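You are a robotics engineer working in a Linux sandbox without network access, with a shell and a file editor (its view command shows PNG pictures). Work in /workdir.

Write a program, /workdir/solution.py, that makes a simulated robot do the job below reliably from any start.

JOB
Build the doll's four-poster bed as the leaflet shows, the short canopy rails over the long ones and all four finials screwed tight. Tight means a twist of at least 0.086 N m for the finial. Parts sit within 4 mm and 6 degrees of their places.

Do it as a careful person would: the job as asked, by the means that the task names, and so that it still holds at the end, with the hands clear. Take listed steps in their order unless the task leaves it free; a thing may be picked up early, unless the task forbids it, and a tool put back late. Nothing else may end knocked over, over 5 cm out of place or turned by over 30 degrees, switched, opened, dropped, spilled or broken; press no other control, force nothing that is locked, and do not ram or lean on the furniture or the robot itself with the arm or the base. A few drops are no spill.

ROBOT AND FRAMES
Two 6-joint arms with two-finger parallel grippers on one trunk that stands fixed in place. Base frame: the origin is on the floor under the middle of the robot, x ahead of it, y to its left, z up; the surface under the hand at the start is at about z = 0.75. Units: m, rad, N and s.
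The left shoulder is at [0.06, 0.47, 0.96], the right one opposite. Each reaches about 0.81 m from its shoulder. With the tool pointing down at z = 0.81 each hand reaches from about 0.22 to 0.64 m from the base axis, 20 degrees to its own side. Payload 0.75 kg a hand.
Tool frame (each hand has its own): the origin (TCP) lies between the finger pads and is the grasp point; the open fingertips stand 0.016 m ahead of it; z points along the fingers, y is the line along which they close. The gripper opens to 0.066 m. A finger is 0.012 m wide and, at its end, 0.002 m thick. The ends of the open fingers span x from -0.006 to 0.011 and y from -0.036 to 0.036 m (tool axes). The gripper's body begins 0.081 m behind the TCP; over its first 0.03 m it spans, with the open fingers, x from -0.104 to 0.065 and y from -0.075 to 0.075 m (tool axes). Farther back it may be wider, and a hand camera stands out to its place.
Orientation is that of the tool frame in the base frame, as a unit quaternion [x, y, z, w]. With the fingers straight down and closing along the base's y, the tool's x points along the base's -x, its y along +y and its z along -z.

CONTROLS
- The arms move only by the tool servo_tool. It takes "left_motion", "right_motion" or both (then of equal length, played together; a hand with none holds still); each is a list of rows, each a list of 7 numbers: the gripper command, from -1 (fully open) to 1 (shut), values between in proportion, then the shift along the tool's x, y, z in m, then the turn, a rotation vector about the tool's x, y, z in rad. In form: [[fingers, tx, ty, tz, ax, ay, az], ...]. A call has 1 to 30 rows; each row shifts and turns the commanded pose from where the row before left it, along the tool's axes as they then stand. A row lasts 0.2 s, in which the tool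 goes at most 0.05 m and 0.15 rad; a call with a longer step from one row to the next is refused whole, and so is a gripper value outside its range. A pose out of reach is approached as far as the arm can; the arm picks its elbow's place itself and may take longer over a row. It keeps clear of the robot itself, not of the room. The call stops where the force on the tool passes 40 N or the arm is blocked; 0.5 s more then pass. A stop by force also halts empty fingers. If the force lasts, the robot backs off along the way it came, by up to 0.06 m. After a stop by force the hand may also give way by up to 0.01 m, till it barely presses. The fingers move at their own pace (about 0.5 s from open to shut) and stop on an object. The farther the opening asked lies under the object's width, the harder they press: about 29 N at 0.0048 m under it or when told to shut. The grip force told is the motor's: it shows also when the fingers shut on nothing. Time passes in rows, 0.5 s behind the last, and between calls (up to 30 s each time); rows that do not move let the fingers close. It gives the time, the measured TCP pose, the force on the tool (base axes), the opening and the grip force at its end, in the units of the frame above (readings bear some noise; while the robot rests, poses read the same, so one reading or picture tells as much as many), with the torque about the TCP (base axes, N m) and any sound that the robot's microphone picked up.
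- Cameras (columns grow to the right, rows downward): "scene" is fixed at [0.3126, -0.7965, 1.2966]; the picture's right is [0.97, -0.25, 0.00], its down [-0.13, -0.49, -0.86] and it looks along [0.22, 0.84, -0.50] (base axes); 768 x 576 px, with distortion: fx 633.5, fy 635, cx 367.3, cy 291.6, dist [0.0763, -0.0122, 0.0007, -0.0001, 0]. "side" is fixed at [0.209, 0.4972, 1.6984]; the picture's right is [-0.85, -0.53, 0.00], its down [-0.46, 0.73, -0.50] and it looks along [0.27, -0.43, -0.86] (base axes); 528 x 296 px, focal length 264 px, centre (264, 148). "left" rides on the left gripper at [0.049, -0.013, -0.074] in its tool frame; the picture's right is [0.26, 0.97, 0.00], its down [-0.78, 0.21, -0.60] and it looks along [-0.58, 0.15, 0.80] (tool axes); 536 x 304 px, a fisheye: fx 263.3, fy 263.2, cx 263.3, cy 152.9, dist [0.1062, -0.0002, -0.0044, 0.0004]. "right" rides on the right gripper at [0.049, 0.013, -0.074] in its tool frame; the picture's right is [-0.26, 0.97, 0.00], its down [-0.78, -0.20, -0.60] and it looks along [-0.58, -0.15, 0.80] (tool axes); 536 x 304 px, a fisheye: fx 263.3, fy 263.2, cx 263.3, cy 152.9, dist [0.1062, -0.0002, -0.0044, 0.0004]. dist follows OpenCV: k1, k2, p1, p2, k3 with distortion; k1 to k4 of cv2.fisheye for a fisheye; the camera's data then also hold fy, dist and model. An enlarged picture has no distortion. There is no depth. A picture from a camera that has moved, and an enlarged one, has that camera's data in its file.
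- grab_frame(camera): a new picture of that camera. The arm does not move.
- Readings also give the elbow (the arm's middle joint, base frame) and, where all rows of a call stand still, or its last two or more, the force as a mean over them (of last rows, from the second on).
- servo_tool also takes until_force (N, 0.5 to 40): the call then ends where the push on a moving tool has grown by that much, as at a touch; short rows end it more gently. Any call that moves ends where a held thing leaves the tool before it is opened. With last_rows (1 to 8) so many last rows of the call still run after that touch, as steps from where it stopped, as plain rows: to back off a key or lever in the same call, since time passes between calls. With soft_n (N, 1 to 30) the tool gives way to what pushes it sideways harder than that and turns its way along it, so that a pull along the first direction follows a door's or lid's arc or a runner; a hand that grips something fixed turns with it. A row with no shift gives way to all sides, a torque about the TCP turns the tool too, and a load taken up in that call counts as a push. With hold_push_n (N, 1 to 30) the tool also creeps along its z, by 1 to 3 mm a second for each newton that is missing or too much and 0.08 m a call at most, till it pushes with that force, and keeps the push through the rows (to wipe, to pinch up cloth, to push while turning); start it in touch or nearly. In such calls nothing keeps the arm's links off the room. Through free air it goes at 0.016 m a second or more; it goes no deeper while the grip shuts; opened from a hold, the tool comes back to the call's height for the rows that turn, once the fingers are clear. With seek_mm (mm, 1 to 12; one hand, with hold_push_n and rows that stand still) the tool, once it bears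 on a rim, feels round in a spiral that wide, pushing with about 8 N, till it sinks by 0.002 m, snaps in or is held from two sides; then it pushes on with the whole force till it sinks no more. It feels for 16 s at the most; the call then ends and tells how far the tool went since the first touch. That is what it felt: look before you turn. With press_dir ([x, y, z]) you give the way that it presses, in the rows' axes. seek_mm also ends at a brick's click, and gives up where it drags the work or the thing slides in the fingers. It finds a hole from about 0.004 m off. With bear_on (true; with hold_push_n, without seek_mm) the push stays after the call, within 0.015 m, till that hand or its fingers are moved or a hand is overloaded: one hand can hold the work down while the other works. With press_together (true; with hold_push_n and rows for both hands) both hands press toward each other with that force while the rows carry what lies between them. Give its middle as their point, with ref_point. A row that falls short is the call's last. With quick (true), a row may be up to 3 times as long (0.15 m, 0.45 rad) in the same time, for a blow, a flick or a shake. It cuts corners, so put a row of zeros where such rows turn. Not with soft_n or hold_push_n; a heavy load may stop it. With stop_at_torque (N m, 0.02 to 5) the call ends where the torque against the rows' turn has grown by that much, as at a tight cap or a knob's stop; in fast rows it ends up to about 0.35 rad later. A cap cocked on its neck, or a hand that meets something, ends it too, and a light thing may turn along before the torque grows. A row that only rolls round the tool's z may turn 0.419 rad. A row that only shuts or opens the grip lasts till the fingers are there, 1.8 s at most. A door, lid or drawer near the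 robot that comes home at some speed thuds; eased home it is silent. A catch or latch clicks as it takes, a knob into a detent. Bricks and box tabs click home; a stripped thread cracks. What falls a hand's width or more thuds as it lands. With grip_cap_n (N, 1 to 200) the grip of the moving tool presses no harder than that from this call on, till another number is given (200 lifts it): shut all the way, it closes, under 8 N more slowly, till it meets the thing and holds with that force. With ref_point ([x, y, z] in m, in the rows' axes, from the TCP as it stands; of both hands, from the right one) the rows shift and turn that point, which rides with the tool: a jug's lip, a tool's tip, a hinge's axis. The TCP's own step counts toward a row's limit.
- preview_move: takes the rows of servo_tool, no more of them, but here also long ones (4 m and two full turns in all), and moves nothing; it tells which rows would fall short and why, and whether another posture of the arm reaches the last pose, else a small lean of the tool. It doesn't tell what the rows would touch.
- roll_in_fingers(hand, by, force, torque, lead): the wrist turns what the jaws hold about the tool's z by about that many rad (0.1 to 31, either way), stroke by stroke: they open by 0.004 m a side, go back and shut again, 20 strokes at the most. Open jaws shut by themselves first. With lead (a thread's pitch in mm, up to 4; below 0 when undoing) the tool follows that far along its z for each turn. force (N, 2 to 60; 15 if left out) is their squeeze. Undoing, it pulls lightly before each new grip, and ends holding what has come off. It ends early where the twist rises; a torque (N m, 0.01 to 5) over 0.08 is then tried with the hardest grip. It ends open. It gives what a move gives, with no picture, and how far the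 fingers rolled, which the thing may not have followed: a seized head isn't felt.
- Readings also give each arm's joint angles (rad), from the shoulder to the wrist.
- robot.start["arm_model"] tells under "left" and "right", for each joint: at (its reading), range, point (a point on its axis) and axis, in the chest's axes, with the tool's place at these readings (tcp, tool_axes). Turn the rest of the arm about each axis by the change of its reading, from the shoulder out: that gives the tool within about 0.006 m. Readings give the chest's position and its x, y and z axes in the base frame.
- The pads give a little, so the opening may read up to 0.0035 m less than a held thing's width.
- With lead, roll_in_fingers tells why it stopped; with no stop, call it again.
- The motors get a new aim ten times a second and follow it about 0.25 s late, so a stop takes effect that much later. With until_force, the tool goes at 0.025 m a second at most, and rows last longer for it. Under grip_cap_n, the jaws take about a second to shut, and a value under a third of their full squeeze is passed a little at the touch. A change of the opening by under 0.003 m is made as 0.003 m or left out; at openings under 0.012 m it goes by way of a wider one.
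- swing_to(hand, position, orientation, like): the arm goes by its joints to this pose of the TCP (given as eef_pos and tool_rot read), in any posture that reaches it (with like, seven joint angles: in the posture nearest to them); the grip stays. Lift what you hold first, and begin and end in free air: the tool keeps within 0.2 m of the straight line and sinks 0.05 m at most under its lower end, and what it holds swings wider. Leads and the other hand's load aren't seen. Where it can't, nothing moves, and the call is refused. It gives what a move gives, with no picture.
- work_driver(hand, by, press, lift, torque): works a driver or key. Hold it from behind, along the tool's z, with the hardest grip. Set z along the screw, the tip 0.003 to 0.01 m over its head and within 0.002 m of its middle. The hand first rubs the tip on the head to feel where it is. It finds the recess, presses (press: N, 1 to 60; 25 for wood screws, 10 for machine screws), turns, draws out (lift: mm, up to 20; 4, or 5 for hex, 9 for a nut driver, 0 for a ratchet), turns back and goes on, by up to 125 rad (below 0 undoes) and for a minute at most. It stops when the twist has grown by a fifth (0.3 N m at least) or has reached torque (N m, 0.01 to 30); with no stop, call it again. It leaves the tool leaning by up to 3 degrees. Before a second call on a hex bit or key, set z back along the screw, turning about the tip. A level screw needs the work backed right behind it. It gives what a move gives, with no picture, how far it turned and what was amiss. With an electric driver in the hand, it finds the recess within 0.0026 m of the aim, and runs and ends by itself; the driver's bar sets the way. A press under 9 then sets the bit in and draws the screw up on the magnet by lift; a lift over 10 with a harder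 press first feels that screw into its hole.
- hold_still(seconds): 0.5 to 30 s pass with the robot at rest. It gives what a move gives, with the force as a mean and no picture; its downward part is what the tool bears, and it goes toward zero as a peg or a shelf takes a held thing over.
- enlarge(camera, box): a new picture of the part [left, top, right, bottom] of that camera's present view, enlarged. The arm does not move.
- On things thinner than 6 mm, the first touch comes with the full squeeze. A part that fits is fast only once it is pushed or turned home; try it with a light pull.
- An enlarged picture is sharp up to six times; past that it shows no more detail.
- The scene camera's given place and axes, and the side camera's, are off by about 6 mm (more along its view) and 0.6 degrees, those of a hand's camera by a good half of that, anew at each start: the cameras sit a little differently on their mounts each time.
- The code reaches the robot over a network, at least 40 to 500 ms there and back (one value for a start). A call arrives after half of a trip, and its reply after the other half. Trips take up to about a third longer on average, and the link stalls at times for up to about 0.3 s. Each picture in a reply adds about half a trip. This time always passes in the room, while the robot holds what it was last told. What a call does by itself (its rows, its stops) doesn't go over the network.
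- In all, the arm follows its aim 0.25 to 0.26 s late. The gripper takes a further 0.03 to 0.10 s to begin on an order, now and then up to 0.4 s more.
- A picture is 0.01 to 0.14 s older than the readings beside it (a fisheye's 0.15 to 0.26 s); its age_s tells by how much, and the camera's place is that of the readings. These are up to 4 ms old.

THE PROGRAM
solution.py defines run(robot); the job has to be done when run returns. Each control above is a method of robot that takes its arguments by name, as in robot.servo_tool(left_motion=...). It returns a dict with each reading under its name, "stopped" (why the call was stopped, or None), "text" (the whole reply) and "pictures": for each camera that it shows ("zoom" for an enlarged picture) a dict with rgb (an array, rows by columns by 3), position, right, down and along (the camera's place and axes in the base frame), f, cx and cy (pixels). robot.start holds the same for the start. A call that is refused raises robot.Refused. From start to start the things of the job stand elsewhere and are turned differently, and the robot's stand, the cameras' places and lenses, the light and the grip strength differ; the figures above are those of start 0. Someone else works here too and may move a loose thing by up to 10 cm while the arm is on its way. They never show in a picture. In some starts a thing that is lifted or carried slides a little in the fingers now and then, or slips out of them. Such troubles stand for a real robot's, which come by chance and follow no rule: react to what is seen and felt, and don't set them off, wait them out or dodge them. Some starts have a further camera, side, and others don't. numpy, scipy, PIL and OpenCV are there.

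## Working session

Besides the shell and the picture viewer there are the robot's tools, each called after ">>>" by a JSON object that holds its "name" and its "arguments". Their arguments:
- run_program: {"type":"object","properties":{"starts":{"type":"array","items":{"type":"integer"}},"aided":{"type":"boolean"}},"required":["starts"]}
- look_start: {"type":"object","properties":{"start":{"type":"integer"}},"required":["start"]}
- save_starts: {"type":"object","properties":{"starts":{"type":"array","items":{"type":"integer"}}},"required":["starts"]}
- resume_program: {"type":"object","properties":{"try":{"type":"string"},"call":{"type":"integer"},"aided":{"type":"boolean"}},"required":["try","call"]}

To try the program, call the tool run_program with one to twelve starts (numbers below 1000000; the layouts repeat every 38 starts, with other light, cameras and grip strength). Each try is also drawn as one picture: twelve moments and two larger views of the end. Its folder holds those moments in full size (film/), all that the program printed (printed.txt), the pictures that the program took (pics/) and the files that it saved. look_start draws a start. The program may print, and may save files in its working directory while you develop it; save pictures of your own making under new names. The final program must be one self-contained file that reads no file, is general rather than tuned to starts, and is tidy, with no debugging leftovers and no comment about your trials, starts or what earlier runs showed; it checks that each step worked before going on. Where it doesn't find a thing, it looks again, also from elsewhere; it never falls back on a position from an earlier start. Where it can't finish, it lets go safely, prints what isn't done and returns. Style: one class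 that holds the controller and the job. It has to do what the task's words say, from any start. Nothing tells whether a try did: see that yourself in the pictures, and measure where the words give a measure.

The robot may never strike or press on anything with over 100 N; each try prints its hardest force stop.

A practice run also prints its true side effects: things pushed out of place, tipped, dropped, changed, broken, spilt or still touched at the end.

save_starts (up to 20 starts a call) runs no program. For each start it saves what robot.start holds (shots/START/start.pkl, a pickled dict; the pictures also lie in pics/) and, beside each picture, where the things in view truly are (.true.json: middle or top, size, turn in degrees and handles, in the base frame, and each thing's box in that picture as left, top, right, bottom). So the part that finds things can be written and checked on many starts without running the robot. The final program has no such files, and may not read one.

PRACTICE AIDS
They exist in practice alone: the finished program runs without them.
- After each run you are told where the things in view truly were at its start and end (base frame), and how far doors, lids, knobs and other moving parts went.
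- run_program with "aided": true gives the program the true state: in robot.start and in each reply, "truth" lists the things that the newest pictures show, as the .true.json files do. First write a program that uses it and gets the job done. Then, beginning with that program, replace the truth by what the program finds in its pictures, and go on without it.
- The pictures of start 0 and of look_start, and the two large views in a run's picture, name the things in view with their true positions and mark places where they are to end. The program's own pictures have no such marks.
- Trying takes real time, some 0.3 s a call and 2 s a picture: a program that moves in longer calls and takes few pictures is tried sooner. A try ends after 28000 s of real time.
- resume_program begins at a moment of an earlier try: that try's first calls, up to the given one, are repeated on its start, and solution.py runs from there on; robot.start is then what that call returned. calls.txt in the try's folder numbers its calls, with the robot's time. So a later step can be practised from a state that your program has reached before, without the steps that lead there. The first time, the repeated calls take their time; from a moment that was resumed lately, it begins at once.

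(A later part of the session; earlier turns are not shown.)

```bash
cd /workdir && cat src/25_pictures.py src/30_belief.py
```

```text
# ---------------------------------------------------------------- pictures

TONE_AXES = np.array([(1, -1, 0), (0, 0.6, -0.6), (0.1, 0.1, 0.1)], np.float32)
COLOURS = np.array([(205, 182, 152), (130, 80, 60), (240, 212, 155), (122, 132, 132), (160, 125, 50)])
TONES = np.log(COLOURS + 12) @ TONE_AXES.T
CREDIBLE, SURE = 0.5, 0.6


def fisheye(lens, rays):
    """Pixels of a fisheye picture that rays (x/z, y/z) fall on."""
    radius = np.linalg.norm(rays, axis=1, keepdims=True) + 1e-9
    angle = np.arctan(radius)
    bent = angle * np.polyval([*lens['dist'][::-1], 1], angle ** 2)
    return rays / radius * bent * lens['f'] + (lens['cx'], lens['cy'])


def project(view, points):
    return points[..., :2] / np.maximum(points[..., 2:], MM) * view.f + view.centre


def sight_rays(view, pixels):
    return np.c_[(pixels - view.centre) / view.f, np.ones(len(pixels))]


def ray_grid(view):
    """The sight rays of every fourth pixel."""
    rows, columns = np.mgrid[1.5:view.size[1]:4, 1.5:view.size[0]:4]
    return unit(sight_rays(view, np.c_[columns.ravel(), rows.ravel()])).reshape(*rows.shape, 3).astype(np.float32)


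def ball_depths(view, balls):
    """How far off the nearest ball (camera's axes) is, at every fourth pixel."""
    grid, reach = ray_grid(view), np.linalg.norm(balls[:, :3], axis=1)
    rays = grid.reshape(-1, 3)
    depth = np.full(len(rays), 9, np.float32)
    for k in np.argsort(-reach):
        if balls[k, 2] > balls[k, 3]:
            depth[rays @ balls[k, :3].astype(np.float32) > np.sqrt(reach[k] ** 2 - balls[k, 3] ** 2)] = reach[k]
    return cv2.erode(depth.reshape(grid.shape[:2]), np.ones((3, 3)))


def slopes(view, level):
    """The change of tone across and down a picture that is halved in size so many times."""
    if level not in view.slopes:
        tones = view.tones
        for _ in range(level):
            tones = cv2.pyrDown(tones)
        both = np.dstack([cv2.Sobel(tones, -1, 1, 0, scale=0.35), cv2.Sobel(tones, -1, 0, 1, scale=0.35)])
        fingers = (view.arm_depth < 0.11).astype(np.float32)
        both[cv2.resize(fingers, tones.shape[1::-1], interpolation=cv2.INTER_AREA) > 0.1] = 0
        both[[0, -1]] = both[:, [0, -1]] = 0
        view.slopes[level] = both
    return view.slopes[level]


def blank(view, level, pixels):
    """Wipes the edges round some pixels out of a picture's slopes."""
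    field = slopes(view, level)
    for row, column in np.unique(np.rint(pixels[:, ::-1] / 2 ** level).astype(int), axis=0):
        field[row - 1:row + 2, column - 1:column + 2] = 0


def sample(field, pixels):
    """A field's values at many placings of a set of marks, mark by mark."""
    height, width = field.shape[:2]
    at = np.clip(np.rint(pixels), 0, (width - 1, height - 1)).astype(np.int32)
    return field.reshape(height * width, -1).take((at[..., 1] * width + at[..., 0]).T, axis=0)


def evidence(view, marks, pixels, level):
    """How well the picture bears out each of many placings (pixels) of a set of edge marks."""
    found = sample(slopes(view, level), pixels / 2 ** level)
    expected = marks.contrast / ((marks.contrast ** 2).sum(1, keepdims=True) + 1e-9)
    across, along = (np.kron(way[:, :, None], np.eye(3)) for way in (marks.normal, marks.tangent))
    change = found @ np.dstack([across, along, across @ expected[:, :, None]]).astype(np.float32)
    energy = change[..., :6] ** 2 @ np.repeat(np.eye(2, dtype=np.float32), 3, 0)
    edged = (energy[..., 0] - energy[..., 1]) / (energy[..., 0] + energy[..., 1] + 0.003)
    return (0.5 * edged + np.clip(change[..., 6], -0.4, 0.7)).mean(0)


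def coarse_step(sights, doubt, random):
    """The likeliest shift and turn of a thing within its doubt, from pairs of a picture and the thing's marks in it."""
    root, flow = np.linalg.cholesky(doubt + 1e-14 * np.eye(6)), np.concatenate([marks.flow for _, marks in sights])
    _, reach, ways = np.linalg.svd((flow @ root).reshape(-1, 6) / np.sqrt(len(flow)), full_matrices=False)
    root, best, scale = root @ ways.T, np.zeros((1, 6)), 1.4 * reach[0]
    while scale > 0.7:
        sizes = np.minimum(1.4 if len(best) == 1 else 0.7, scale / reach) * (reach > 0.2 * scale)
        count = 800 if len(best) == 1 else 360
        tries = np.r_[best, np.resize(best, (count, 6)) + random.standard_normal((count, 6)) * sizes]
        level, cost = int(np.clip(np.log2(scale / 1.1), 0, 4)), 0.004 * (tries ** 2).sum(1)
        for view, marks in sights:
            pixels = marks.pixel + (tries @ (marks.flow @ root).reshape(-1, 6).T).reshape(len(tries), -1, 2)
            cost -= evidence(view, marks, pixels, level) * len(marks.flow) / len(flow)
        best = tries[np.argsort(cost)[:8]]
        scale *= 0.4 if count == 800 else 0.7
    return root @ best[0]


def edge_peaks(view, marks, span=7):
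    """Offsets along each mark's normal and the strength of the edges that lie there."""
    offsets = np.arange(-span - 2, span + 3)
    line = marks.pixel[:, None] + marks.normal[:, None] * offsets[:, None]
    colours = np.mean([cv2.remap(view.image, (line + side * marks.tangent[:, None]).astype(np.float32), None,
                                 cv2.INTER_LINEAR, borderMode=cv2.BORDER_REPLICATE) for side in (-2, 0, 2)], 0)
    change = np.linalg.norm(colours[:, 2:] - colours[:, :-2], axis=2)
    before, here, after = change[:, :-2], change[:, 1:-1], change[:, 2:]
    between = np.clip(0.5 * (before - after) / np.minimum(before - 2 * here + after, -1e-6), -1, 1)
    return offsets[2:-2] + between, here * ((here >= before) & (here > after) & (here > 5))


def fine_step(view, marks, doubt, start, slack):
    """Fits marks, which lie at a first step from a thing's believed pose, to the nearest edges."""
    offsets, strength = edge_peaks(view, marks)
    each = np.arange(len(offsets))
    rates = np.c_[np.einsum('ij,ijk->ik', marks.normal, marks.flow), marks.outward * marks.scale]
    tolerance = np.hypot(0.7, 0.3 * MM * marks.scale)
    _, line, counts = np.unique(marks.line, return_inverse=True, return_counts=True)
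    trust = 1 / (0.4 ** 2 + counts[line] * (0.15 ** 2 + (0.12 * MM * marks.scale) ** 2))
    prior = np.linalg.inv(block_diag(doubt + 1e-14 * np.eye(6), (0.25 * MM) ** 2))
    step = start = np.r_[start, 0]
    for width in np.geomspace(slack, 1, 8):
        expected = rates @ (step - start)
        near = np.exp(-0.5 * ((offsets - expected[:, None]) / (width * tolerance[:, None])) ** 2)
        chosen = (np.sqrt(strength) * near).argmax(1)
        miss = np.where(strength[each, chosen] > 0, (offsets[each, chosen] - expected) / tolerance, 99)
        weight = trust * np.minimum(1, strength[each, chosen] / 20) / (1 + (miss / (0.9 * width)) ** 2) ** 2
        information = (rates.T * weight) @ rates
        pull = (rates.T * weight) @ (offsets[each, chosen] + rates @ start)
        step = np.linalg.solve(information + prior, pull)
    swell = information[:6, 6] / (information[6, 6] + prior[6, 6])
    matched = (np.abs(miss) < 1) * np.sqrt(strength[each, chosen] / np.maximum(strength.max(1), 12))
    return Record(step=step[:6], information=information[:6, :6] - np.outer(swell, information[6, :6]),
                  pull=pull[:6] - swell * pull[6], surprise=np.sqrt(step @ prior @ step), marks=marks, matched=matched,
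                  quality=np.average(matched, weights=0.4 + marks.contrast.any(1)))


def subset(marks, chosen):
    return Record(**{name: values[chosen] for name, values in vars(marks).items()})


def thinned(marks, count):
    return subset(marks, np.unique(np.linspace(0, len(marks.pixel) - 1, count).astype(int)))


class BedBuilder:
    """Controls both arms and builds the bed.

    All poses hang in one tree (arms, cameras, trays, parts) and share one covariance, so that each
    picture corrects the arms' own errors as well as the places of the things that it shows.
    """

    def __init__(self, robot):
        self.robot = robot
        self.random = np.random.default_rng(0)
        self.nodes, self.things, self.covariance = [], [], np.zeros((0, 0))
        self.arms = [self.add_arm('left', 1), self.add_arm('right', -1)]
        self.frame, *self.trays = self.bases = [self.add_thing(sort, None, pose(), 0) for sort in [FRAME] + TRAYS]
        for tray in self.trays:
            for sort, place in tray.kind.contents:
                self.add_thing(sort, tray, place, (1, 1, 0.5, 10, 10, 10))
        self.finials = [self.add_thing(FINIAL, None, pose(), 0) for _ in CORNERS]
        self.keep_outs = [self.add_node(None, pose(), 0, kind=ROBOT_STAND),
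                          self.add_node(self.trays[2], shift(-0.306, 0.062, 0), 0, kind=LEAFLET)]
        self.hidden, self.tight, self.surveyed, self.checked = [], [], False, False
        self.read(robot.start)

    # ------------------------------------------------------------ what is believed

    def add_node(self, parent, place, doubt, **more):
        """A pose in its parent's axes; doubts are given in mm and mrad."""
        number = len(self.nodes)
        node = Record(number=number, parent=parent, place=place, screws=np.eye(6),
                      states=slice(6 * number, 6 * number + 6), **more)
        self.covariance = block_diag(self.covariance, np.diag((np.ones(6) * doubt / 1000) ** 2))
        self.nodes.append(node)
        return node

    def add_arm(self, name, side):
        shoulder = SHOULDER * (1, side, 1)
        base = self.add_node(None, shift(*shoulder), (6, 6, 1.5, 7, 7, 1))
        joints = self.add_node(base, pose(), (18, 10, 8, 50, 30, 35))
        tool = self.add_node(joints, pose(), 0)
        camera = self.add_node(tool, CAMERA_MOUNTS[name], (3.5, 3, 5, 5, 5, 4))
        lens = {key: self.robot.start['pictures'][name][key] for key in ('f', 'cx', 'cy', 'dist')}
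        lens['size'] = self.robot.start['pictures'][name]['rgb'].shape[1::-1]
        return Record(name=name, side=side, shoulder=shoulder, signs=np.array([-side, 1, 1, -side, 1, -side]),
                      base=base, joints=joints, tool=tool, camera=camera, lens=lens,
                      offsets=np.zeros(6), q=np.zeros(6), aim=None, opening=WIDEST, grip=WIDEST, load=None)

    def add_thing(self, sort, parent, place, doubt):
        self.things.append(self.add_node(parent, place, doubt, kind=sort))
        return self.things[-1]

    def other(self, arm):
        return self.arms[arm is self.arms[0]]

    def where(self, node):
        return pose() if node is None else self.where(node.parent) @ node.place

    def family(self, thing):
        return [thing] + [other for other in self.things if other.parent is thing]

    def sensitivity(self, node):
        """How a node's pose in the base frame changes with all the states."""
        if node is None:
            return np.zeros((6, len(self.covariance)))
        rates = self.sensitivity(node.parent)
        rates[:, node.states] = adjoint(self.where(node)) @ node.screws
        return rates

    def relation(self, node, reference):
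        """How a node's pose against another changes with all the states, in the node's own axes."""
        return adjoint(inv(self.where(node))) @ (self.sensitivity(node) - self.sensitivity(reference))

    def attach(self, node, parent):
        change = np.eye(len(self.covariance))
        change[node.states] = self.relation(node, parent)
        self.covariance = change @ self.covariance @ change.T
        node.place, node.parent = inv(self.where(parent)) @ self.where(node), parent

    def looseness(self, node, doubt, about=None):
        """The covariance of a node that may have moved about a pose (else about its middle, in base axes)."""
        if about is None:
            about = shift(*apply(self.where(node), node.kind.model.middle))
        root = adjoint(inv(self.where(node)) @ about) * np.divide(doubt, 1000)
        return root @ root.T

    def loosen(self, node, doubt, about=None):
        self.covariance[node.states, node.states] += self.looseness(node, doubt, about)

    def reset(self, node, parent, place, doubt):
        node.parent, node.place = parent, place
        self.covariance[node.states] = self.covariance[:, node.states] = 0
        self.covariance[node.states, node.states] = np.diag((np.ones(6) * doubt / 1000) ** 2)

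    def learn(self, rates, information, pull):
        """Takes in a measurement of one relation, given in information form."""
        shared = self.covariance @ rates.T
        gain = shared @ np.linalg.inv(np.eye(6) + information @ rates @ shared)
        change = gain @ pull
        self.covariance -= gain @ information @ shared.T
        self.covariance = (self.covariance + self.covariance.T) / 2 + np.diag((0.06 * change) ** 2)
        for node in self.nodes:
            node.place = node.place @ nudge(change[node.states])
        for arm in self.arms:
            arm.offsets = arm.offsets + change[arm.joints.states]
            self.pose_joints(arm)

    def assume(self, node, reference, place, doubt, about=pose()):
        """Takes in that a node has a place against another, to within a doubt about a pose on the node."""
        information = np.diag((1000 / np.array(doubt)) ** 2)
        miss = twist(inv(self.where(node) @ about) @ self.where(reference) @ place @ about)
        self.learn(adjoint(inv(about)) @ self.relation(node, reference), information, information @ miss)

    def snapshot(self):
        return self.covariance.copy(), [node.place for node in self.nodes], [arm.offsets for arm in self.arms]

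    def restore(self, snapshot):
        covariance, places, offsets = snapshot
        self.covariance = covariance.copy()
        for node, place in zip(self.nodes, places):
            node.place = place
        for arm, arm.offsets in zip(self.arms, offsets):
            self.pose_joints(arm)

    @staticmethod
    def pose_joints(arm):
        arm.joints.place, arm.joints.screws = links(arm.q + arm.offsets)[-1], screws(arm.q + arm.offsets)

    def read(self, reply):
        """Takes in the readings of a reply; the tool's pose refines the coarser joint angles."""
        for arm in self.arms:
            q = np.delete(reply[f'{arm.name}_joint angles'], 2) * arm.signs
            tool = pose(Rotation.from_quat(reply[f'{arm.name}_tool_rot']).as_matrix(),
                        reply[f'{arm.name}_eef_pos'] - arm.shoulder)
            rates, miss = screws(q) / READING_NOISE[:, None], twist(inv(links(q)[-1]) @ tool) / READING_NOISE
            q += np.linalg.solve(rates.T @ rates + np.eye(6) / 0.0006 ** 2, rates.T @ miss)
            fresh = min(1, np.abs(q - arm.q).max() / 0.1)
            if fresh > 0.02:
                kept = np.sqrt(1 - fresh)
                self.covariance[arm.tool.states] *= kept
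                self.covariance[:, arm.tool.states] *= kept
                self.covariance[arm.tool.states, arm.tool.states] += fresh * np.diag(np.repeat([0.2e-3, 1.3e-3], 3) ** 2)
                arm.tool.place = nudge(kept * twist(arm.tool.place))
            arm.q, arm.opening = q, reply[f'{arm.name}_opening']
            if arm.aim is None:
                arm.aim = q + RESTING_LEAD
            self.pose_joints(arm)
        return reply
```

```bash
cd /workdir && cat src/40_seeing.py src/50_moving.py
```

```text
    # ------------------------------------------------------------ seeing

    def photograph(self, arm, points):
        """An enlarged picture from a hand's camera that takes in some points."""
        local = apply(inv(self.where(arm.camera)), points)
        rays = np.clip(local[:, :2] / np.maximum(local[:, 2:], 0.02), (-1.1, -1.3), (1.1, 0.8))
        middle = np.clip((rays.min(0) + rays.max(0)) / 2, (-0.7, -0.58), (0.7, 0.58))
        half = max(1.15 * np.abs(rays - middle).max(), 0.06 / max(np.median(local[:, 2]), 0.06), 0.18)
        ends = np.clip(fisheye(arm.lens, middle + [(-half, 0), (half, 0)]), 3, np.subtract(arm.lens['size'], 3))
        box = [int(v) for v in np.r_[ends.min(0) - 2, ends.max(0) + 3]]
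        return self.develop(arm, self.robot.enlarge(camera=arm.name, box=box)['pictures']['zoom'])

    def develop(self, arm, picture):
        axes = Rotation.from_matrix(np.transpose([picture[key] for key in ('right', 'down', 'along')])).as_matrix()
        mount = inv(links(arm.q)[-1]) @ pose(axes, picture['position'] - arm.shoulder)
        image = cv2.GaussianBlur(picture['rgb'].astype(np.float32), (0, 0), 0.7)
        view = Record(camera=arm.camera, lens=inv(CAMERA_MOUNTS[arm.name]) @ mount, f=picture['f'], image=image,
                      centre=np.array([picture['cx'], picture['cy']]) - 0.5, size=np.array(image.shape[1::-1]),
                      tones=cv2.transform(np.log(image + 12), TONE_AXES), slopes={})
        balls = np.vstack([self.balls(each, each.q, each.opening) for each in self.arms])
        view.arm_depth = ball_depths(view, moved(inv(self.eye(view)), balls))
        return view

    def eye(self, view):
        return self.where(view.camera) @ view.lens

    def cast(self, origin, rays, things):
        """How far along each ray a thing is first hit, its material and its number."""
        depth, material, owner = np.full(len(rays), np.inf), np.zeros(len(rays), int), np.full(len(rays), -1)
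        for thing in things:
            back = inv(self.where(thing))
            hit, stuff = trace(thing.kind.model, apply(back, origin), rays @ back[:3, :3].T)
            nearer = hit < depth
            depth[nearer], material[nearer], owner[nearer] = hit[nearer], stuff[nearer], thing.number
        return depth, material, owner

    def marks(self, view, group, spacing, alone=False):
        """Where the edges of some things should show, and how they flow as the first of them moves."""
        eye, root, found = self.eye(view), self.where(group[0]), []
        for thing in group:
            T = inv(eye) @ self.where(thing)
            points, tangents, lines = outline(thing.kind.model, inv(T)[:3, 3])
            found.append((apply(T, points), tangents @ T[:3, :3].T, lines + 1000 * thing.number))
        point, tangent, line = map(np.concatenate, zip(*found))
        pixel = project(view, point)
        marks = Record(point=point, pixel=pixel, line=line, tangent=unit(project(view, point + 1e-4 * tangent) - pixel))
        keep = np.zeros(len(line), bool)
        cell = np.clip(pixel // spacing, -400, 400).astype(int)
        keep[np.unique(line * 10 ** 6 + cell @ (1000, 1), return_index=True)[1]] = True
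        if not alone:
            at = np.clip(pixel, 0, view.size - 4).astype(int) // 4
            keep &= (point[:, 2] > 0.02) & ((pixel > 4) & (pixel < view.size - 5)).all(1)
            keep &= view.arm_depth[at[:, 1], at[:, 0]] > np.linalg.norm(point, axis=1)
        marks = subset(marks, keep)
        marks.normal, depth = marks.tangent[:, ::-1] * (-1, 1), marks.point[:, 2]
        marks.scale = view.f / depth
        aside = marks.normal * (1.5 + 0.4 * MM * marks.scale)[:, None]
        rays = sight_rays(view, np.r_[marks.pixel, marks.pixel - aside, marks.pixel + aside]) @ eye[:3, :3].T
        hit, material, owner = (a.reshape(3, -1) for a in self.cast(eye[:3, 3], rays, group if alone else self.things))
        own = owner == marks.line // 1000
        marks.contrast, marks.outward = TONES[material[2]] - TONES[material[1]], own[1] * 1.0 - own[2]
        T = inv(eye) @ root
        shifts = np.dstack([np.tile(np.eye(2), (len(depth), 1, 1)), -marks.point[:, :2] / depth[:, None]])
        shifts = shifts * marks.scale[:, None, None] @ T[:3, :3]
        marks.flow = np.dstack([shifts, np.cross(apply(inv(T), marks.point)[:, None], shifts)])
        return subset(marks, (hit[0] > depth - 2 * MM) & (own | (hit > depth - 4 * MM)).all(0))

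    def match(self, view, thing, doubt, whole=False):
        """Fits a thing's shape to a picture, within a doubt; nothing is believed yet."""
        home, fit = thing.place, None
        marks = self.marks(view, self.family(thing), 9)
        if len(marks.pixel) >= 8:
            step = coarse_step([(view, thinned(marks, 160))], doubt, self.random)
            if np.abs(marks.flow @ step).mean() > 8:
                thing.place = home @ nudge(step)
                marks = self.marks(view, self.family(thing), 9)
                if len(marks.pixel) >= 8:
                    further = coarse_step([(view, thinned(marks, 160))], doubt / 9, self.random)
                    step = twist(nudge(step) @ nudge(further))
            for slack in (2.5, 1.5):
                thing.place = home @ nudge(step)
                marks = self.marks(view, self.family(thing) if whole else [thing], 5)
                fit = fine_step(view, marks, doubt, step, slack) if len(marks.pixel) >= 12 else None
                step = fit.step if fit else step
        thing.place = home
        return fit

    def observe(self, view, thing):
        """Corrects the beliefs by how a thing shows in a picture, if it fits well enough; gives the fit."""
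        rates = self.relation(thing, view.camera)
        fit = self.match(view, thing, rates @ self.covariance @ rates.T)
        if fit and fit.quality > CREDIBLE:
            self.learn(rates, fit.information, fit.pull)
        return fit

    def agreement(self, views, things, least=12):
        """How well some pictures bear out the believed poses of some things, from 0 to 1; None if out of sight."""
        doubt = self.looseness(things[0], (0.1, 0.1, 0.1, 1, 1, 1))
        fits = [fine_step(view, marks, doubt, np.zeros(6), 1)
                for view in views if len((marks := self.marks(view, things, 5)).pixel) >= least]
        return np.average([fit.quality for fit in fits], weights=[len(fit.matched) for fit in fits]) if fits else None

    def track(self, views, thing, stray):
        """Fits a thing in pictures of one moment; stray is how far it may have got unnoticed. Gives the agreement."""
        before, outcomes = self.snapshot(), []
        for share, first in [(0, 0)] + list(itertools.product((0.06, 1), range(len(views)))):
            self.restore(before)
            self.covariance[thing.states, thing.states] += share * stray
            fits = [fit for view in views[first:] + views[:first] if (fit := self.observe(view, thing))]
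            quality, surprise = self.agreement(views, [thing]), max([fit.surprise for fit in fits], default=0)
            if quality is None and not share:
                return None
            merit = (quality or 0) - 0.05 * np.sqrt(share) - 0.002 * surprise ** 2
            outcomes.append((merit, quality or 0, self.snapshot()))
            if merit > 0.76 + 0.04 * bool(share) and surprise < 3.3:
                break
        merit, quality, after = max(outcomes, key=lambda outcome: outcome[0])
        if merit < SURE:
            merit, quality, after = outcomes[0]
        self.restore(after if quality > CREDIBLE else before)
        return quality

    def refit(self, views, part, guess):
        """The pose near a guess that pictures from several sides bear out best, and how well in its weakest direction."""
        part.place, size = guess, np.ptp(part.kind.model.bounds, axis=0)
        turns = np.minimum(0.02 / np.hypot(np.roll(size, 1), np.roll(size, 2)), 0.4)
        for share in (1, 0.25, 0.03):
            doubt = share * self.looseness(part, (10, 10, 10, *turns * 1000), part.place @ shift(*part.kind.model.middle))
            sights = [(view, thinned(marks, 90)) for view in views if len((marks := self.marks(view, [part], 6)).pixel) >= 8]
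            part.place = part.place @ nudge(coarse_step(sights, doubt, self.random)) if sights else part.place
        borne, wanted, doubt = np.zeros(3), np.full(3, 1e-6), self.looseness(part, (0.7, 0.7, 0.7, 5, 5, 5))
        for view in views:
            marks = self.marks(view, [part], 4)
            if len(marks.pixel) >= 12:
                weights = (np.einsum('ij,ijk->ik', marks.normal, marks.flow[..., :3]) / marks.scale[:, None]) ** 2
                borne += fine_step(view, marks, doubt, np.zeros(6), 1.5).matched @ weights
                wanted += weights.sum(0) + 1
        return Record(place=part.place, proof=(borne / wanted).min() * (self.crowding(part) < 3 * MM))

    def crowding(self, part, lift=0):
        """How deep a part, if raised a little, would lie inside the bed or another part."""
        balls = np.r_[part.kind.model.balls[:, :3], [part.kind.model.middle]]
        balls = np.pad(apply(shift(0, 0, lift) @ self.where(part), balls), ((0, 0), (0, 1)))
        return -self.room(balls, [part] + self.trays + self.keep_outs)

    def corners(self, thing):
        return apply(self.where(thing), list(itertools.product(*thing.kind.model.bounds.T)))

    def ground(self, points, things):
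        """The height of the table, or of the things on it, under some points."""
        above = np.r_[points[:, :2].mean(0), TABLE + 20]
        depth = self.cast(above, np.c_[points[:, :2], np.full(len(points), TABLE)] - above, things)[0]
        return TABLE + 20 * (1 - np.minimum(depth, 1))

    def novelty(self, view, material):
        """How likely every fourth pixel shows a material that no known thing accounts for."""
        eye, grid = self.eye(view), ray_grid(view)
        known = self.cast(eye[:3, 3], grid.reshape(-1, 3) @ eye[:3, :3].T, self.things)[1] == material
        tones = cv2.resize(view.tones, grid.shape[1::-1], interpolation=cv2.INTER_AREA).reshape(-1, 3)
        usual, plain = self.random.normal(TONES[material], (0.07, 0.07, 0.15), (100, 3)), view.arm_depth.ravel() > 1
        like, unlike = (np.exp(-cdist(tones, self.random.choice(samples, 300), 'sqeuclidean') / 0.05 ** 2).mean(1)
                        for samples in (np.r_[usual, tones[known & plain]], tones[~known | ~plain]))
        return (like / (like + unlike + 0.002) * ~known).reshape(grid.shape[:2])

    def candidates(self, view, thing, middle, within, count=8):
        """The poses at rest, within an area of the table, where a picture looks most like a thing."""
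        sort, group, eye, home = thing.kind, self.family(thing), self.eye(view), (thing.parent, thing.place)
        radius = np.linalg.norm(np.ptp(sort.model.bounds, axis=0)) / 2
        scale = view.f / np.linalg.norm(eye[:3, 3] - (*middle, TABLE))
        level = int(np.clip(np.round(np.log2(scale * sort.grain)), 0, 4))
        pitch = 1.4 * 2 ** level / scale
        x, y = np.broadcast_to(within, 2)
        spots = np.mgrid[-x:x:pitch, -y:y:pitch].reshape(2, -1).T + middle
        supports = [other for other in self.things if other not in group and len(sort.grips) and not self.holder(other)]
        spots = np.c_[spots, self.ground(spots, supports)]
        seen = project(view, apply(inv(eye), spots))
        spots, found = spots[((seen > 0) & (seen < view.size)).all(1)], []
        if not len(spots):
            return []
        centre = spots.mean(0)
        moves = ((spots - centre) @ eye[:3, :3]).astype(np.float32)
        if supports:
            blank(view, level, self.marks(view, supports, 2 ** level).pixel)
            thing.parent, thing.place = None, pose()
            novel = self.novelty(view, sort.model.materials[0])
        for rest in sort.rests:
            full = 2 * np.pi / (len(sort.alike) if rest[2, 2] > 0.99 else 1)
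            for yaw in -np.arange(0, full, min(0.5, 2.5 * pitch / radius)):
                thing.parent, thing.place = None, shift(*centre) @ turn(EZ, yaw) @ rest
                marks = thinned(self.marks(view, group, 4, alone=True), int(np.clip(radius / MM, 30, 90)))
                pixels = project(view, marks.point.astype(np.float32) + moves[:, None])
                score = evidence(view, marks, pixels, level)
                if supports:
                    score += sample(novel, (0.7 * pixels + 0.3 * pixels.mean(1, keepdims=True) - 1.5) / 4).mean((0, 2))
                for _ in range(count):
                    k = score.argmax()
                    found.append((score[k], shift(*spots[k]) @ turn(EZ, yaw) @ rest))
                    score[np.linalg.norm(spots - spots[k], axis=1) < 0.018] = -1
        (thing.parent, thing.place), view.slopes, best = home, {}, []
        for _, place in sorted(found, key=lambda entry: -entry[0]):
            if len(best) < count and all(np.abs(apply(place - T, sort.model.corners)).max() > 0.007 + 0.15 * radius for T in best):
                best.append(place)
        return best

    def glints(self, view):
        """Places on the table where a picture shows brass of a finial's size that belongs to no known thing."""
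        tone, eye = cv2.GaussianBlur(view.tones[..., 1], (0, 0), 1.2), self.eye(view)
        brass = (tone > np.median(tone[::4, ::4][view.arm_depth > 1]) + 0.2).astype(np.uint8)
        for patch in cv2.findContours(brass, cv2.RETR_EXTERNAL, cv2.CHAIN_APPROX_SIMPLE)[0]:
            cv2.fillConvexPoly(brass, cv2.convexHull(patch), 1)
        thickness = cv2.distanceTransform(brass, cv2.DIST_L2, 5)
        known = [apply(self.where(thing), thing.kind.model.bounds[1] * EZ - 0.012 * EZ)
                 for thing in self.things if thing.kind is POST or thing.kind is FINIAL]
        spots = []
        for _ in range(20):
            _, radius, _, pixel = cv2.minMaxLoc(thickness)
            cv2.circle(thickness, pixel, int(1.7 * radius), 0, -1)
            ray = unit(eye[:3, :3] @ sight_rays(view, np.array([pixel]))[0])
            away = (TABLE + 0.016 - eye[2, 3]) / min(ray[2], -0.01)
            if (away < 0.75 and 0.0045 < radius * away * (ray @ eye[:3, 2]) / view.f < 0.02
                    and self.cast(eye[:3, 3], ray[None], self.keep_outs)[0] > away
                    and np.linalg.norm(np.cross(known + spots - eye[:3, 3], ray), axis=1).min() > 0.015):
                spots.append(eye[:3, 3] + away * ray)
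        return spots

    def holder(self, thing):
        return next((arm for arm in self.arms if arm.load is thing), None)

    def viewpoints(self, arm, target, distances, rises, clear=0.025):
        """Joint angles, in free air, from which the hand's camera sees a point over its fingertips."""
        count = 2500
        aims = (shift(*target) @ turn(EZ, self.random.uniform(-np.pi, np.pi, count))
                @ turn(EY, np.pi / 2 + np.radians(self.random.uniform(*rises, count)))
                @ turn(EZ, self.random.uniform(-np.pi, np.pi, count)))
        aims[:, :3, 3] -= aims[:, :3, 2] * self.random.uniform(*distances, (count, 1))
        q = self.reach(arm, aims @ turn(EX, -0.42) @ inv(arm.camera.place))
        chosen = np.flatnonzero(self.within_range(q) & (q[:, 4] > 0.35))[:250]
        chosen = chosen[self.clearance(arm, q[chosen], WIDEST) > clear]
        return q[chosen], aims[chosen, :3, 3]

    # ------------------------------------------------------------ moving

    def reach(self, arm, tools):
        """The joint readings at which the tool truly has some poses."""
        return joint_angles(inv(self.where(arm.base)) @ tools @ inv(arm.tool.place)) - arm.offsets

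    @staticmethod
    def within_range(q):
        folded = q[..., 2] + 0.5 * q[..., 4] * np.cos(q[..., 3]) > 3.05
        return ((q > JOINT_RANGE[0]) & (q < JOINT_RANGE[1])).all(-1) & ~folded & (outreach(q) > 0.12)

    def tool_at(self, arm, q):
        return self.where(arm.base) @ links(q + arm.offsets)[-1] @ arm.tool.place

    def balls(self, arm, q, opening):
        """Balls that fill an arm and its hand at some joint angles."""
        base, poses = self.where(arm.base), links(q + arm.offsets)
        return np.concatenate([moved(base @ poses[-1], hand_balls(arm.side, opening))]
                              + [moved(base @ poses[k], balls) for k, balls in ARM_BALLS.items()], -2)

    def floor(self):
        """The height that the arms stay above: the table's, unless the bed or a tray stands in an unknown place."""
        return TABLE + max([self.corners(thing)[:, 2].max() + 0.02
                            for base in filter(self.is_lost, self.bases) for thing in self.family(base)], default=0)

    def room(self, balls, skip=()):
        """The least gap between each set of balls and the table with all that is on it."""
        points, radii = balls.reshape(-1, 4)[:, :3], 1.1 * balls.reshape(-1, 4)[:, 3]
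        gaps, reach = np.minimum(points[:, 2] - self.floor() - radii, 0.03), radii + 0.03
        low, high = (points.T - reach).copy(), (points.T + reach).copy()
        for thing in self.things + self.keep_outs:
            if thing not in skip:
                corners = self.corners(thing)
                near = np.flatnonzero(((low < corners.max(0)[:, None]) & (high > corners.min(0)[:, None])).all(0))
                away = distance(thing.kind.model, apply(inv(self.where(thing)), points[near]), reach[near])
                gaps[near] = np.minimum(gaps[near], away - radii[near])
        return gaps.reshape(balls.shape[:-1]).min(-1)

    def clearance(self, arm, q, opening):
        """The least gap round an arm and its load, the other arm included, at many joint angles."""
        other, balls = self.other(arm), self.balls(arm, q, opening)
        if arm.load:
            balls = np.concatenate([balls, moved(self.tool_at(arm, q) @ arm.load.place, arm.load.kind.model.balls)], -2)
        return np.minimum(self.room(balls, [arm.load]), gap_between(balls, self.balls(other, other.q, other.opening)))

    def command(self, arm, aims, grip=None, **options):
        """Sends an arm's command through some joint angles, in rows that are short enough."""
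        arm.grip, path = arm.grip if grip is None else grip, [arm.aim]
        for aim in aims:
            step = screws(aim) @ (aim - path[-1])
            pieces = int(max(np.linalg.norm(step[:3]) / 0.046, np.linalg.norm(step[3:]) / 0.138)) + 1
            path.extend(np.linspace(path[-1], aim, pieces + 1)[1:])
        tools = links(np.array(path))[-1]
        rows = [[float(1 - 2 * arm.grip / WIDEST), *twist(step).tolist()] for step in inv(tools[:-1]) @ tools[1:]]
        for first in range(0, len(rows), 30):
            reply = self.read(self.robot.servo_tool(**{f'{arm.name}_motion': rows[first:first + 30]}, **options))
            if reply['stopped'] or 'out of reach' in reply['text']:
                arm.aim = arm.q + RESTING_LEAD
                raise RuntimeError(f'the {arm.name} arm fell short: {reply["stopped"] or "out of reach"}')
        arm.aim = path[-1]
        return reply

    def drive(self, arm, path, grip=None, free=True, wait=0, rest=1, **options):
        """Takes the joints through a path, with the command leading them by their load and friction."""
        lead, anchor, aims = np.clip(arm.aim - arm.q, *dead_band(arm.q)), arm.q, [arm.aim] * wait
        for q in path:
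            moves = np.abs(q - anchor) > (0.0004, 0.0008, 0.0008, 0.002, 0.002, 0.002)
            lead = np.where(moves, np.where(q < anchor, *dead_band(q)), lead)
            anchor = np.where(moves, q, anchor)
            aims.append(anchor + lead)
        reply = self.command(arm, aims + aims[-1:] * rest, grip, **options)
        if free:
            arm.aim = arm.aim + 0.3 * (arm.q - anchor)
        if any(each.load and each.opening < EMPTY for each in self.arms):
            raise RuntimeError('a part has slipped out of the fingers')
        return reply

    def ease(self, arm):
        """Takes the push off whatever an arm bears on."""
        self.command(arm, [arm.q + dead_band(arm.q).mean(0)])

    def glide(self, arm, tool, pace=0.012, **options):
        """Moves the tool straight to a pose."""
        start = self.where(arm.tool)
        step = twist(inv(start) @ tool)
        count = int(max(np.linalg.norm(step[:3]), 0.2 * np.linalg.norm(step[3:])) / pace) + 1
        tools = np.array([start @ nudge(step * part) for part in np.linspace(0, 1, count + 1)[1:]])
        path = np.unwrap([arm.q, *self.reach(arm, tools)], axis=0)[1:]
        return self.drive(arm, np.clip(path, *JOINT_RANGE + [[-0.08], [0.04]]), **options)

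    def settle(self, arm, tool, tolerance):
        """Glides to a pose, and again while the tool has come to rest too far from it."""
        for _ in range(3):
            if np.linalg.norm((self.where(arm.tool) - tool)[:3, 3]) > tolerance:
                self.glide(arm, tool, pace=0.008)

    @staticmethod
    def between(stops, pace):
        """Joint angles along straight legs through some stops."""
        path = [stops[0]]
        for a, b in zip(stops, stops[1:]):
            steps = np.array([screws(q) @ (b - a) for q in np.linspace(a, b, 4)])
            length = max(np.linalg.norm(steps[:, :3], axis=1).max(), 0.33 * np.linalg.norm(steps[:, 3:], axis=1).max(),
                         0.15 * np.abs(b - a).max())
            path.extend(np.linspace(a, b, int(length / pace) + 2)[1:])

    def route(self, arm, goal, opening):
        """Stops on a clear way to some joint angles, or None; ways grow from both ends till two of them join."""
        ends = np.array([arm.q, goal])
        end_gaps, tools = self.clearance(arm, ends, opening), self.tool_at(arm, ends)

        def ahead(path):
            """How far out over the table a carried part stays."""
            return apply(self.tool_at(arm, path) @ arm.load.place, [arm.load.kind.model.middle])[..., 0].min() if arm.load else 1

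        def is_clear(a, b):
            for path in (self.between([a, b], pace) for pace in (0.06, 0.012)):
                away = np.linalg.norm((self.tool_at(arm, path)[:, None] - tools) * (0.2, 0.2, 0.2, 1), axis=(2, 3))
                wanted = np.minimum(0.022 * care, (end_gaps + 0.15 * care ** 2 * away).min(1) - 0.003)
                if (outreach(path).min() < min(0.1, outreach(arm.q) - MM) or ahead(path) < care * min(0.34, ahead(ends) - 0.005)
                        or (self.clearance(arm, path, opening) < wanted).any()):
                    return False
            return True

        def onward(q, size):
            tool = self.tool_at(arm, q)
            back = unit((arm.shoulder - tool[:3, 3]) * (1, 1, 0))
            move = self.random.uniform(0, 1, 3) @ [EZ, 0.7 * back, -0.7 * tool[:3, 2]] + self.random.normal(0, 0.3, 3)
            swing = (self.random.choice([*ends, self.resting(arm)]) - q) * self.random.random(6) ** 2
            return np.clip(self.reach(arm, shift(*move * size) @ tool) + 3 * size * swing, *EASY_RANGE)

        trees = [[arm.q]], [[goal]]
        for attempt in range(500):
            care, side = 1 - attempt / 900, attempt % 2
            way = trees[side][int(len(trees[side]) * self.random.random() ** 2)]
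            if attempt:
                way = way + [onward(way[-1], self.random.uniform(0.03, min(0.1 + 0.01 * attempt, 0.3)))]
                if not is_clear(*way[-2:]):
                    continue
                trees[side].append(way)
            others = trees[1 - side]
            for other in [min(others, key=lambda other: np.abs(other[-1] - way[-1]).sum())] + others[1:][-2:]:
                if is_clear(way[-1], other[-1]):
                    stops = other + way[::-1] if side else way + other[::-1]
                    for k in range(len(stops) - 2, 0, -1):
                        if is_clear(stops[k - 1], stops[k + 1]):
                            del stops[k]
                    return stops
        return None

    def travel(self, arm, goal, grip=None):
        """Takes an arm through free air to some joint angles; the other arm, if empty, makes way where it must."""
        opening, other = max(arm.opening, grip or 0), self.other(arm)
        blocked = gap_between(self.balls(arm, goal, opening), self.balls(other, other.q, other.opening)) < 0.02
        stops = None if blocked and not other.load else self.route(arm, goal, opening)
        if stops is None and not other.load:
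            way_out = self.route(other, self.resting(other), other.opening)
            if way_out:
                self.follow(other, way_out)
            stops = self.route(arm, goal, opening)
        if stops is None:
            raise RuntimeError(f'the {arm.name} arm finds no clear way')
        self.follow(arm, stops, grip)

    def follow(self, arm, stops, grip=None):
        path = self.between(stops, 0.01)
        slow = np.flatnonzero(self.clearance(arm, path, arm.opening) < 0.028)
        rows = np.unique(np.r_[np.arange(0, len(path), 4), slow - slow % 2, len(path) - 2, len(path) - 1])
        self.drive(arm, path[rows[1:]], grip)

    def rest(self, arms=None):
        for arm in arms or self.arms:
            if np.abs(arm.q - self.resting(arm)).max() > 0.05:
                self.travel(arm, self.resting(arm))

    @staticmethod
    def resting(arm):
        return np.array([-0.2 * arm.side, -0.5, 1.6, 0, 1.3, 0])
```

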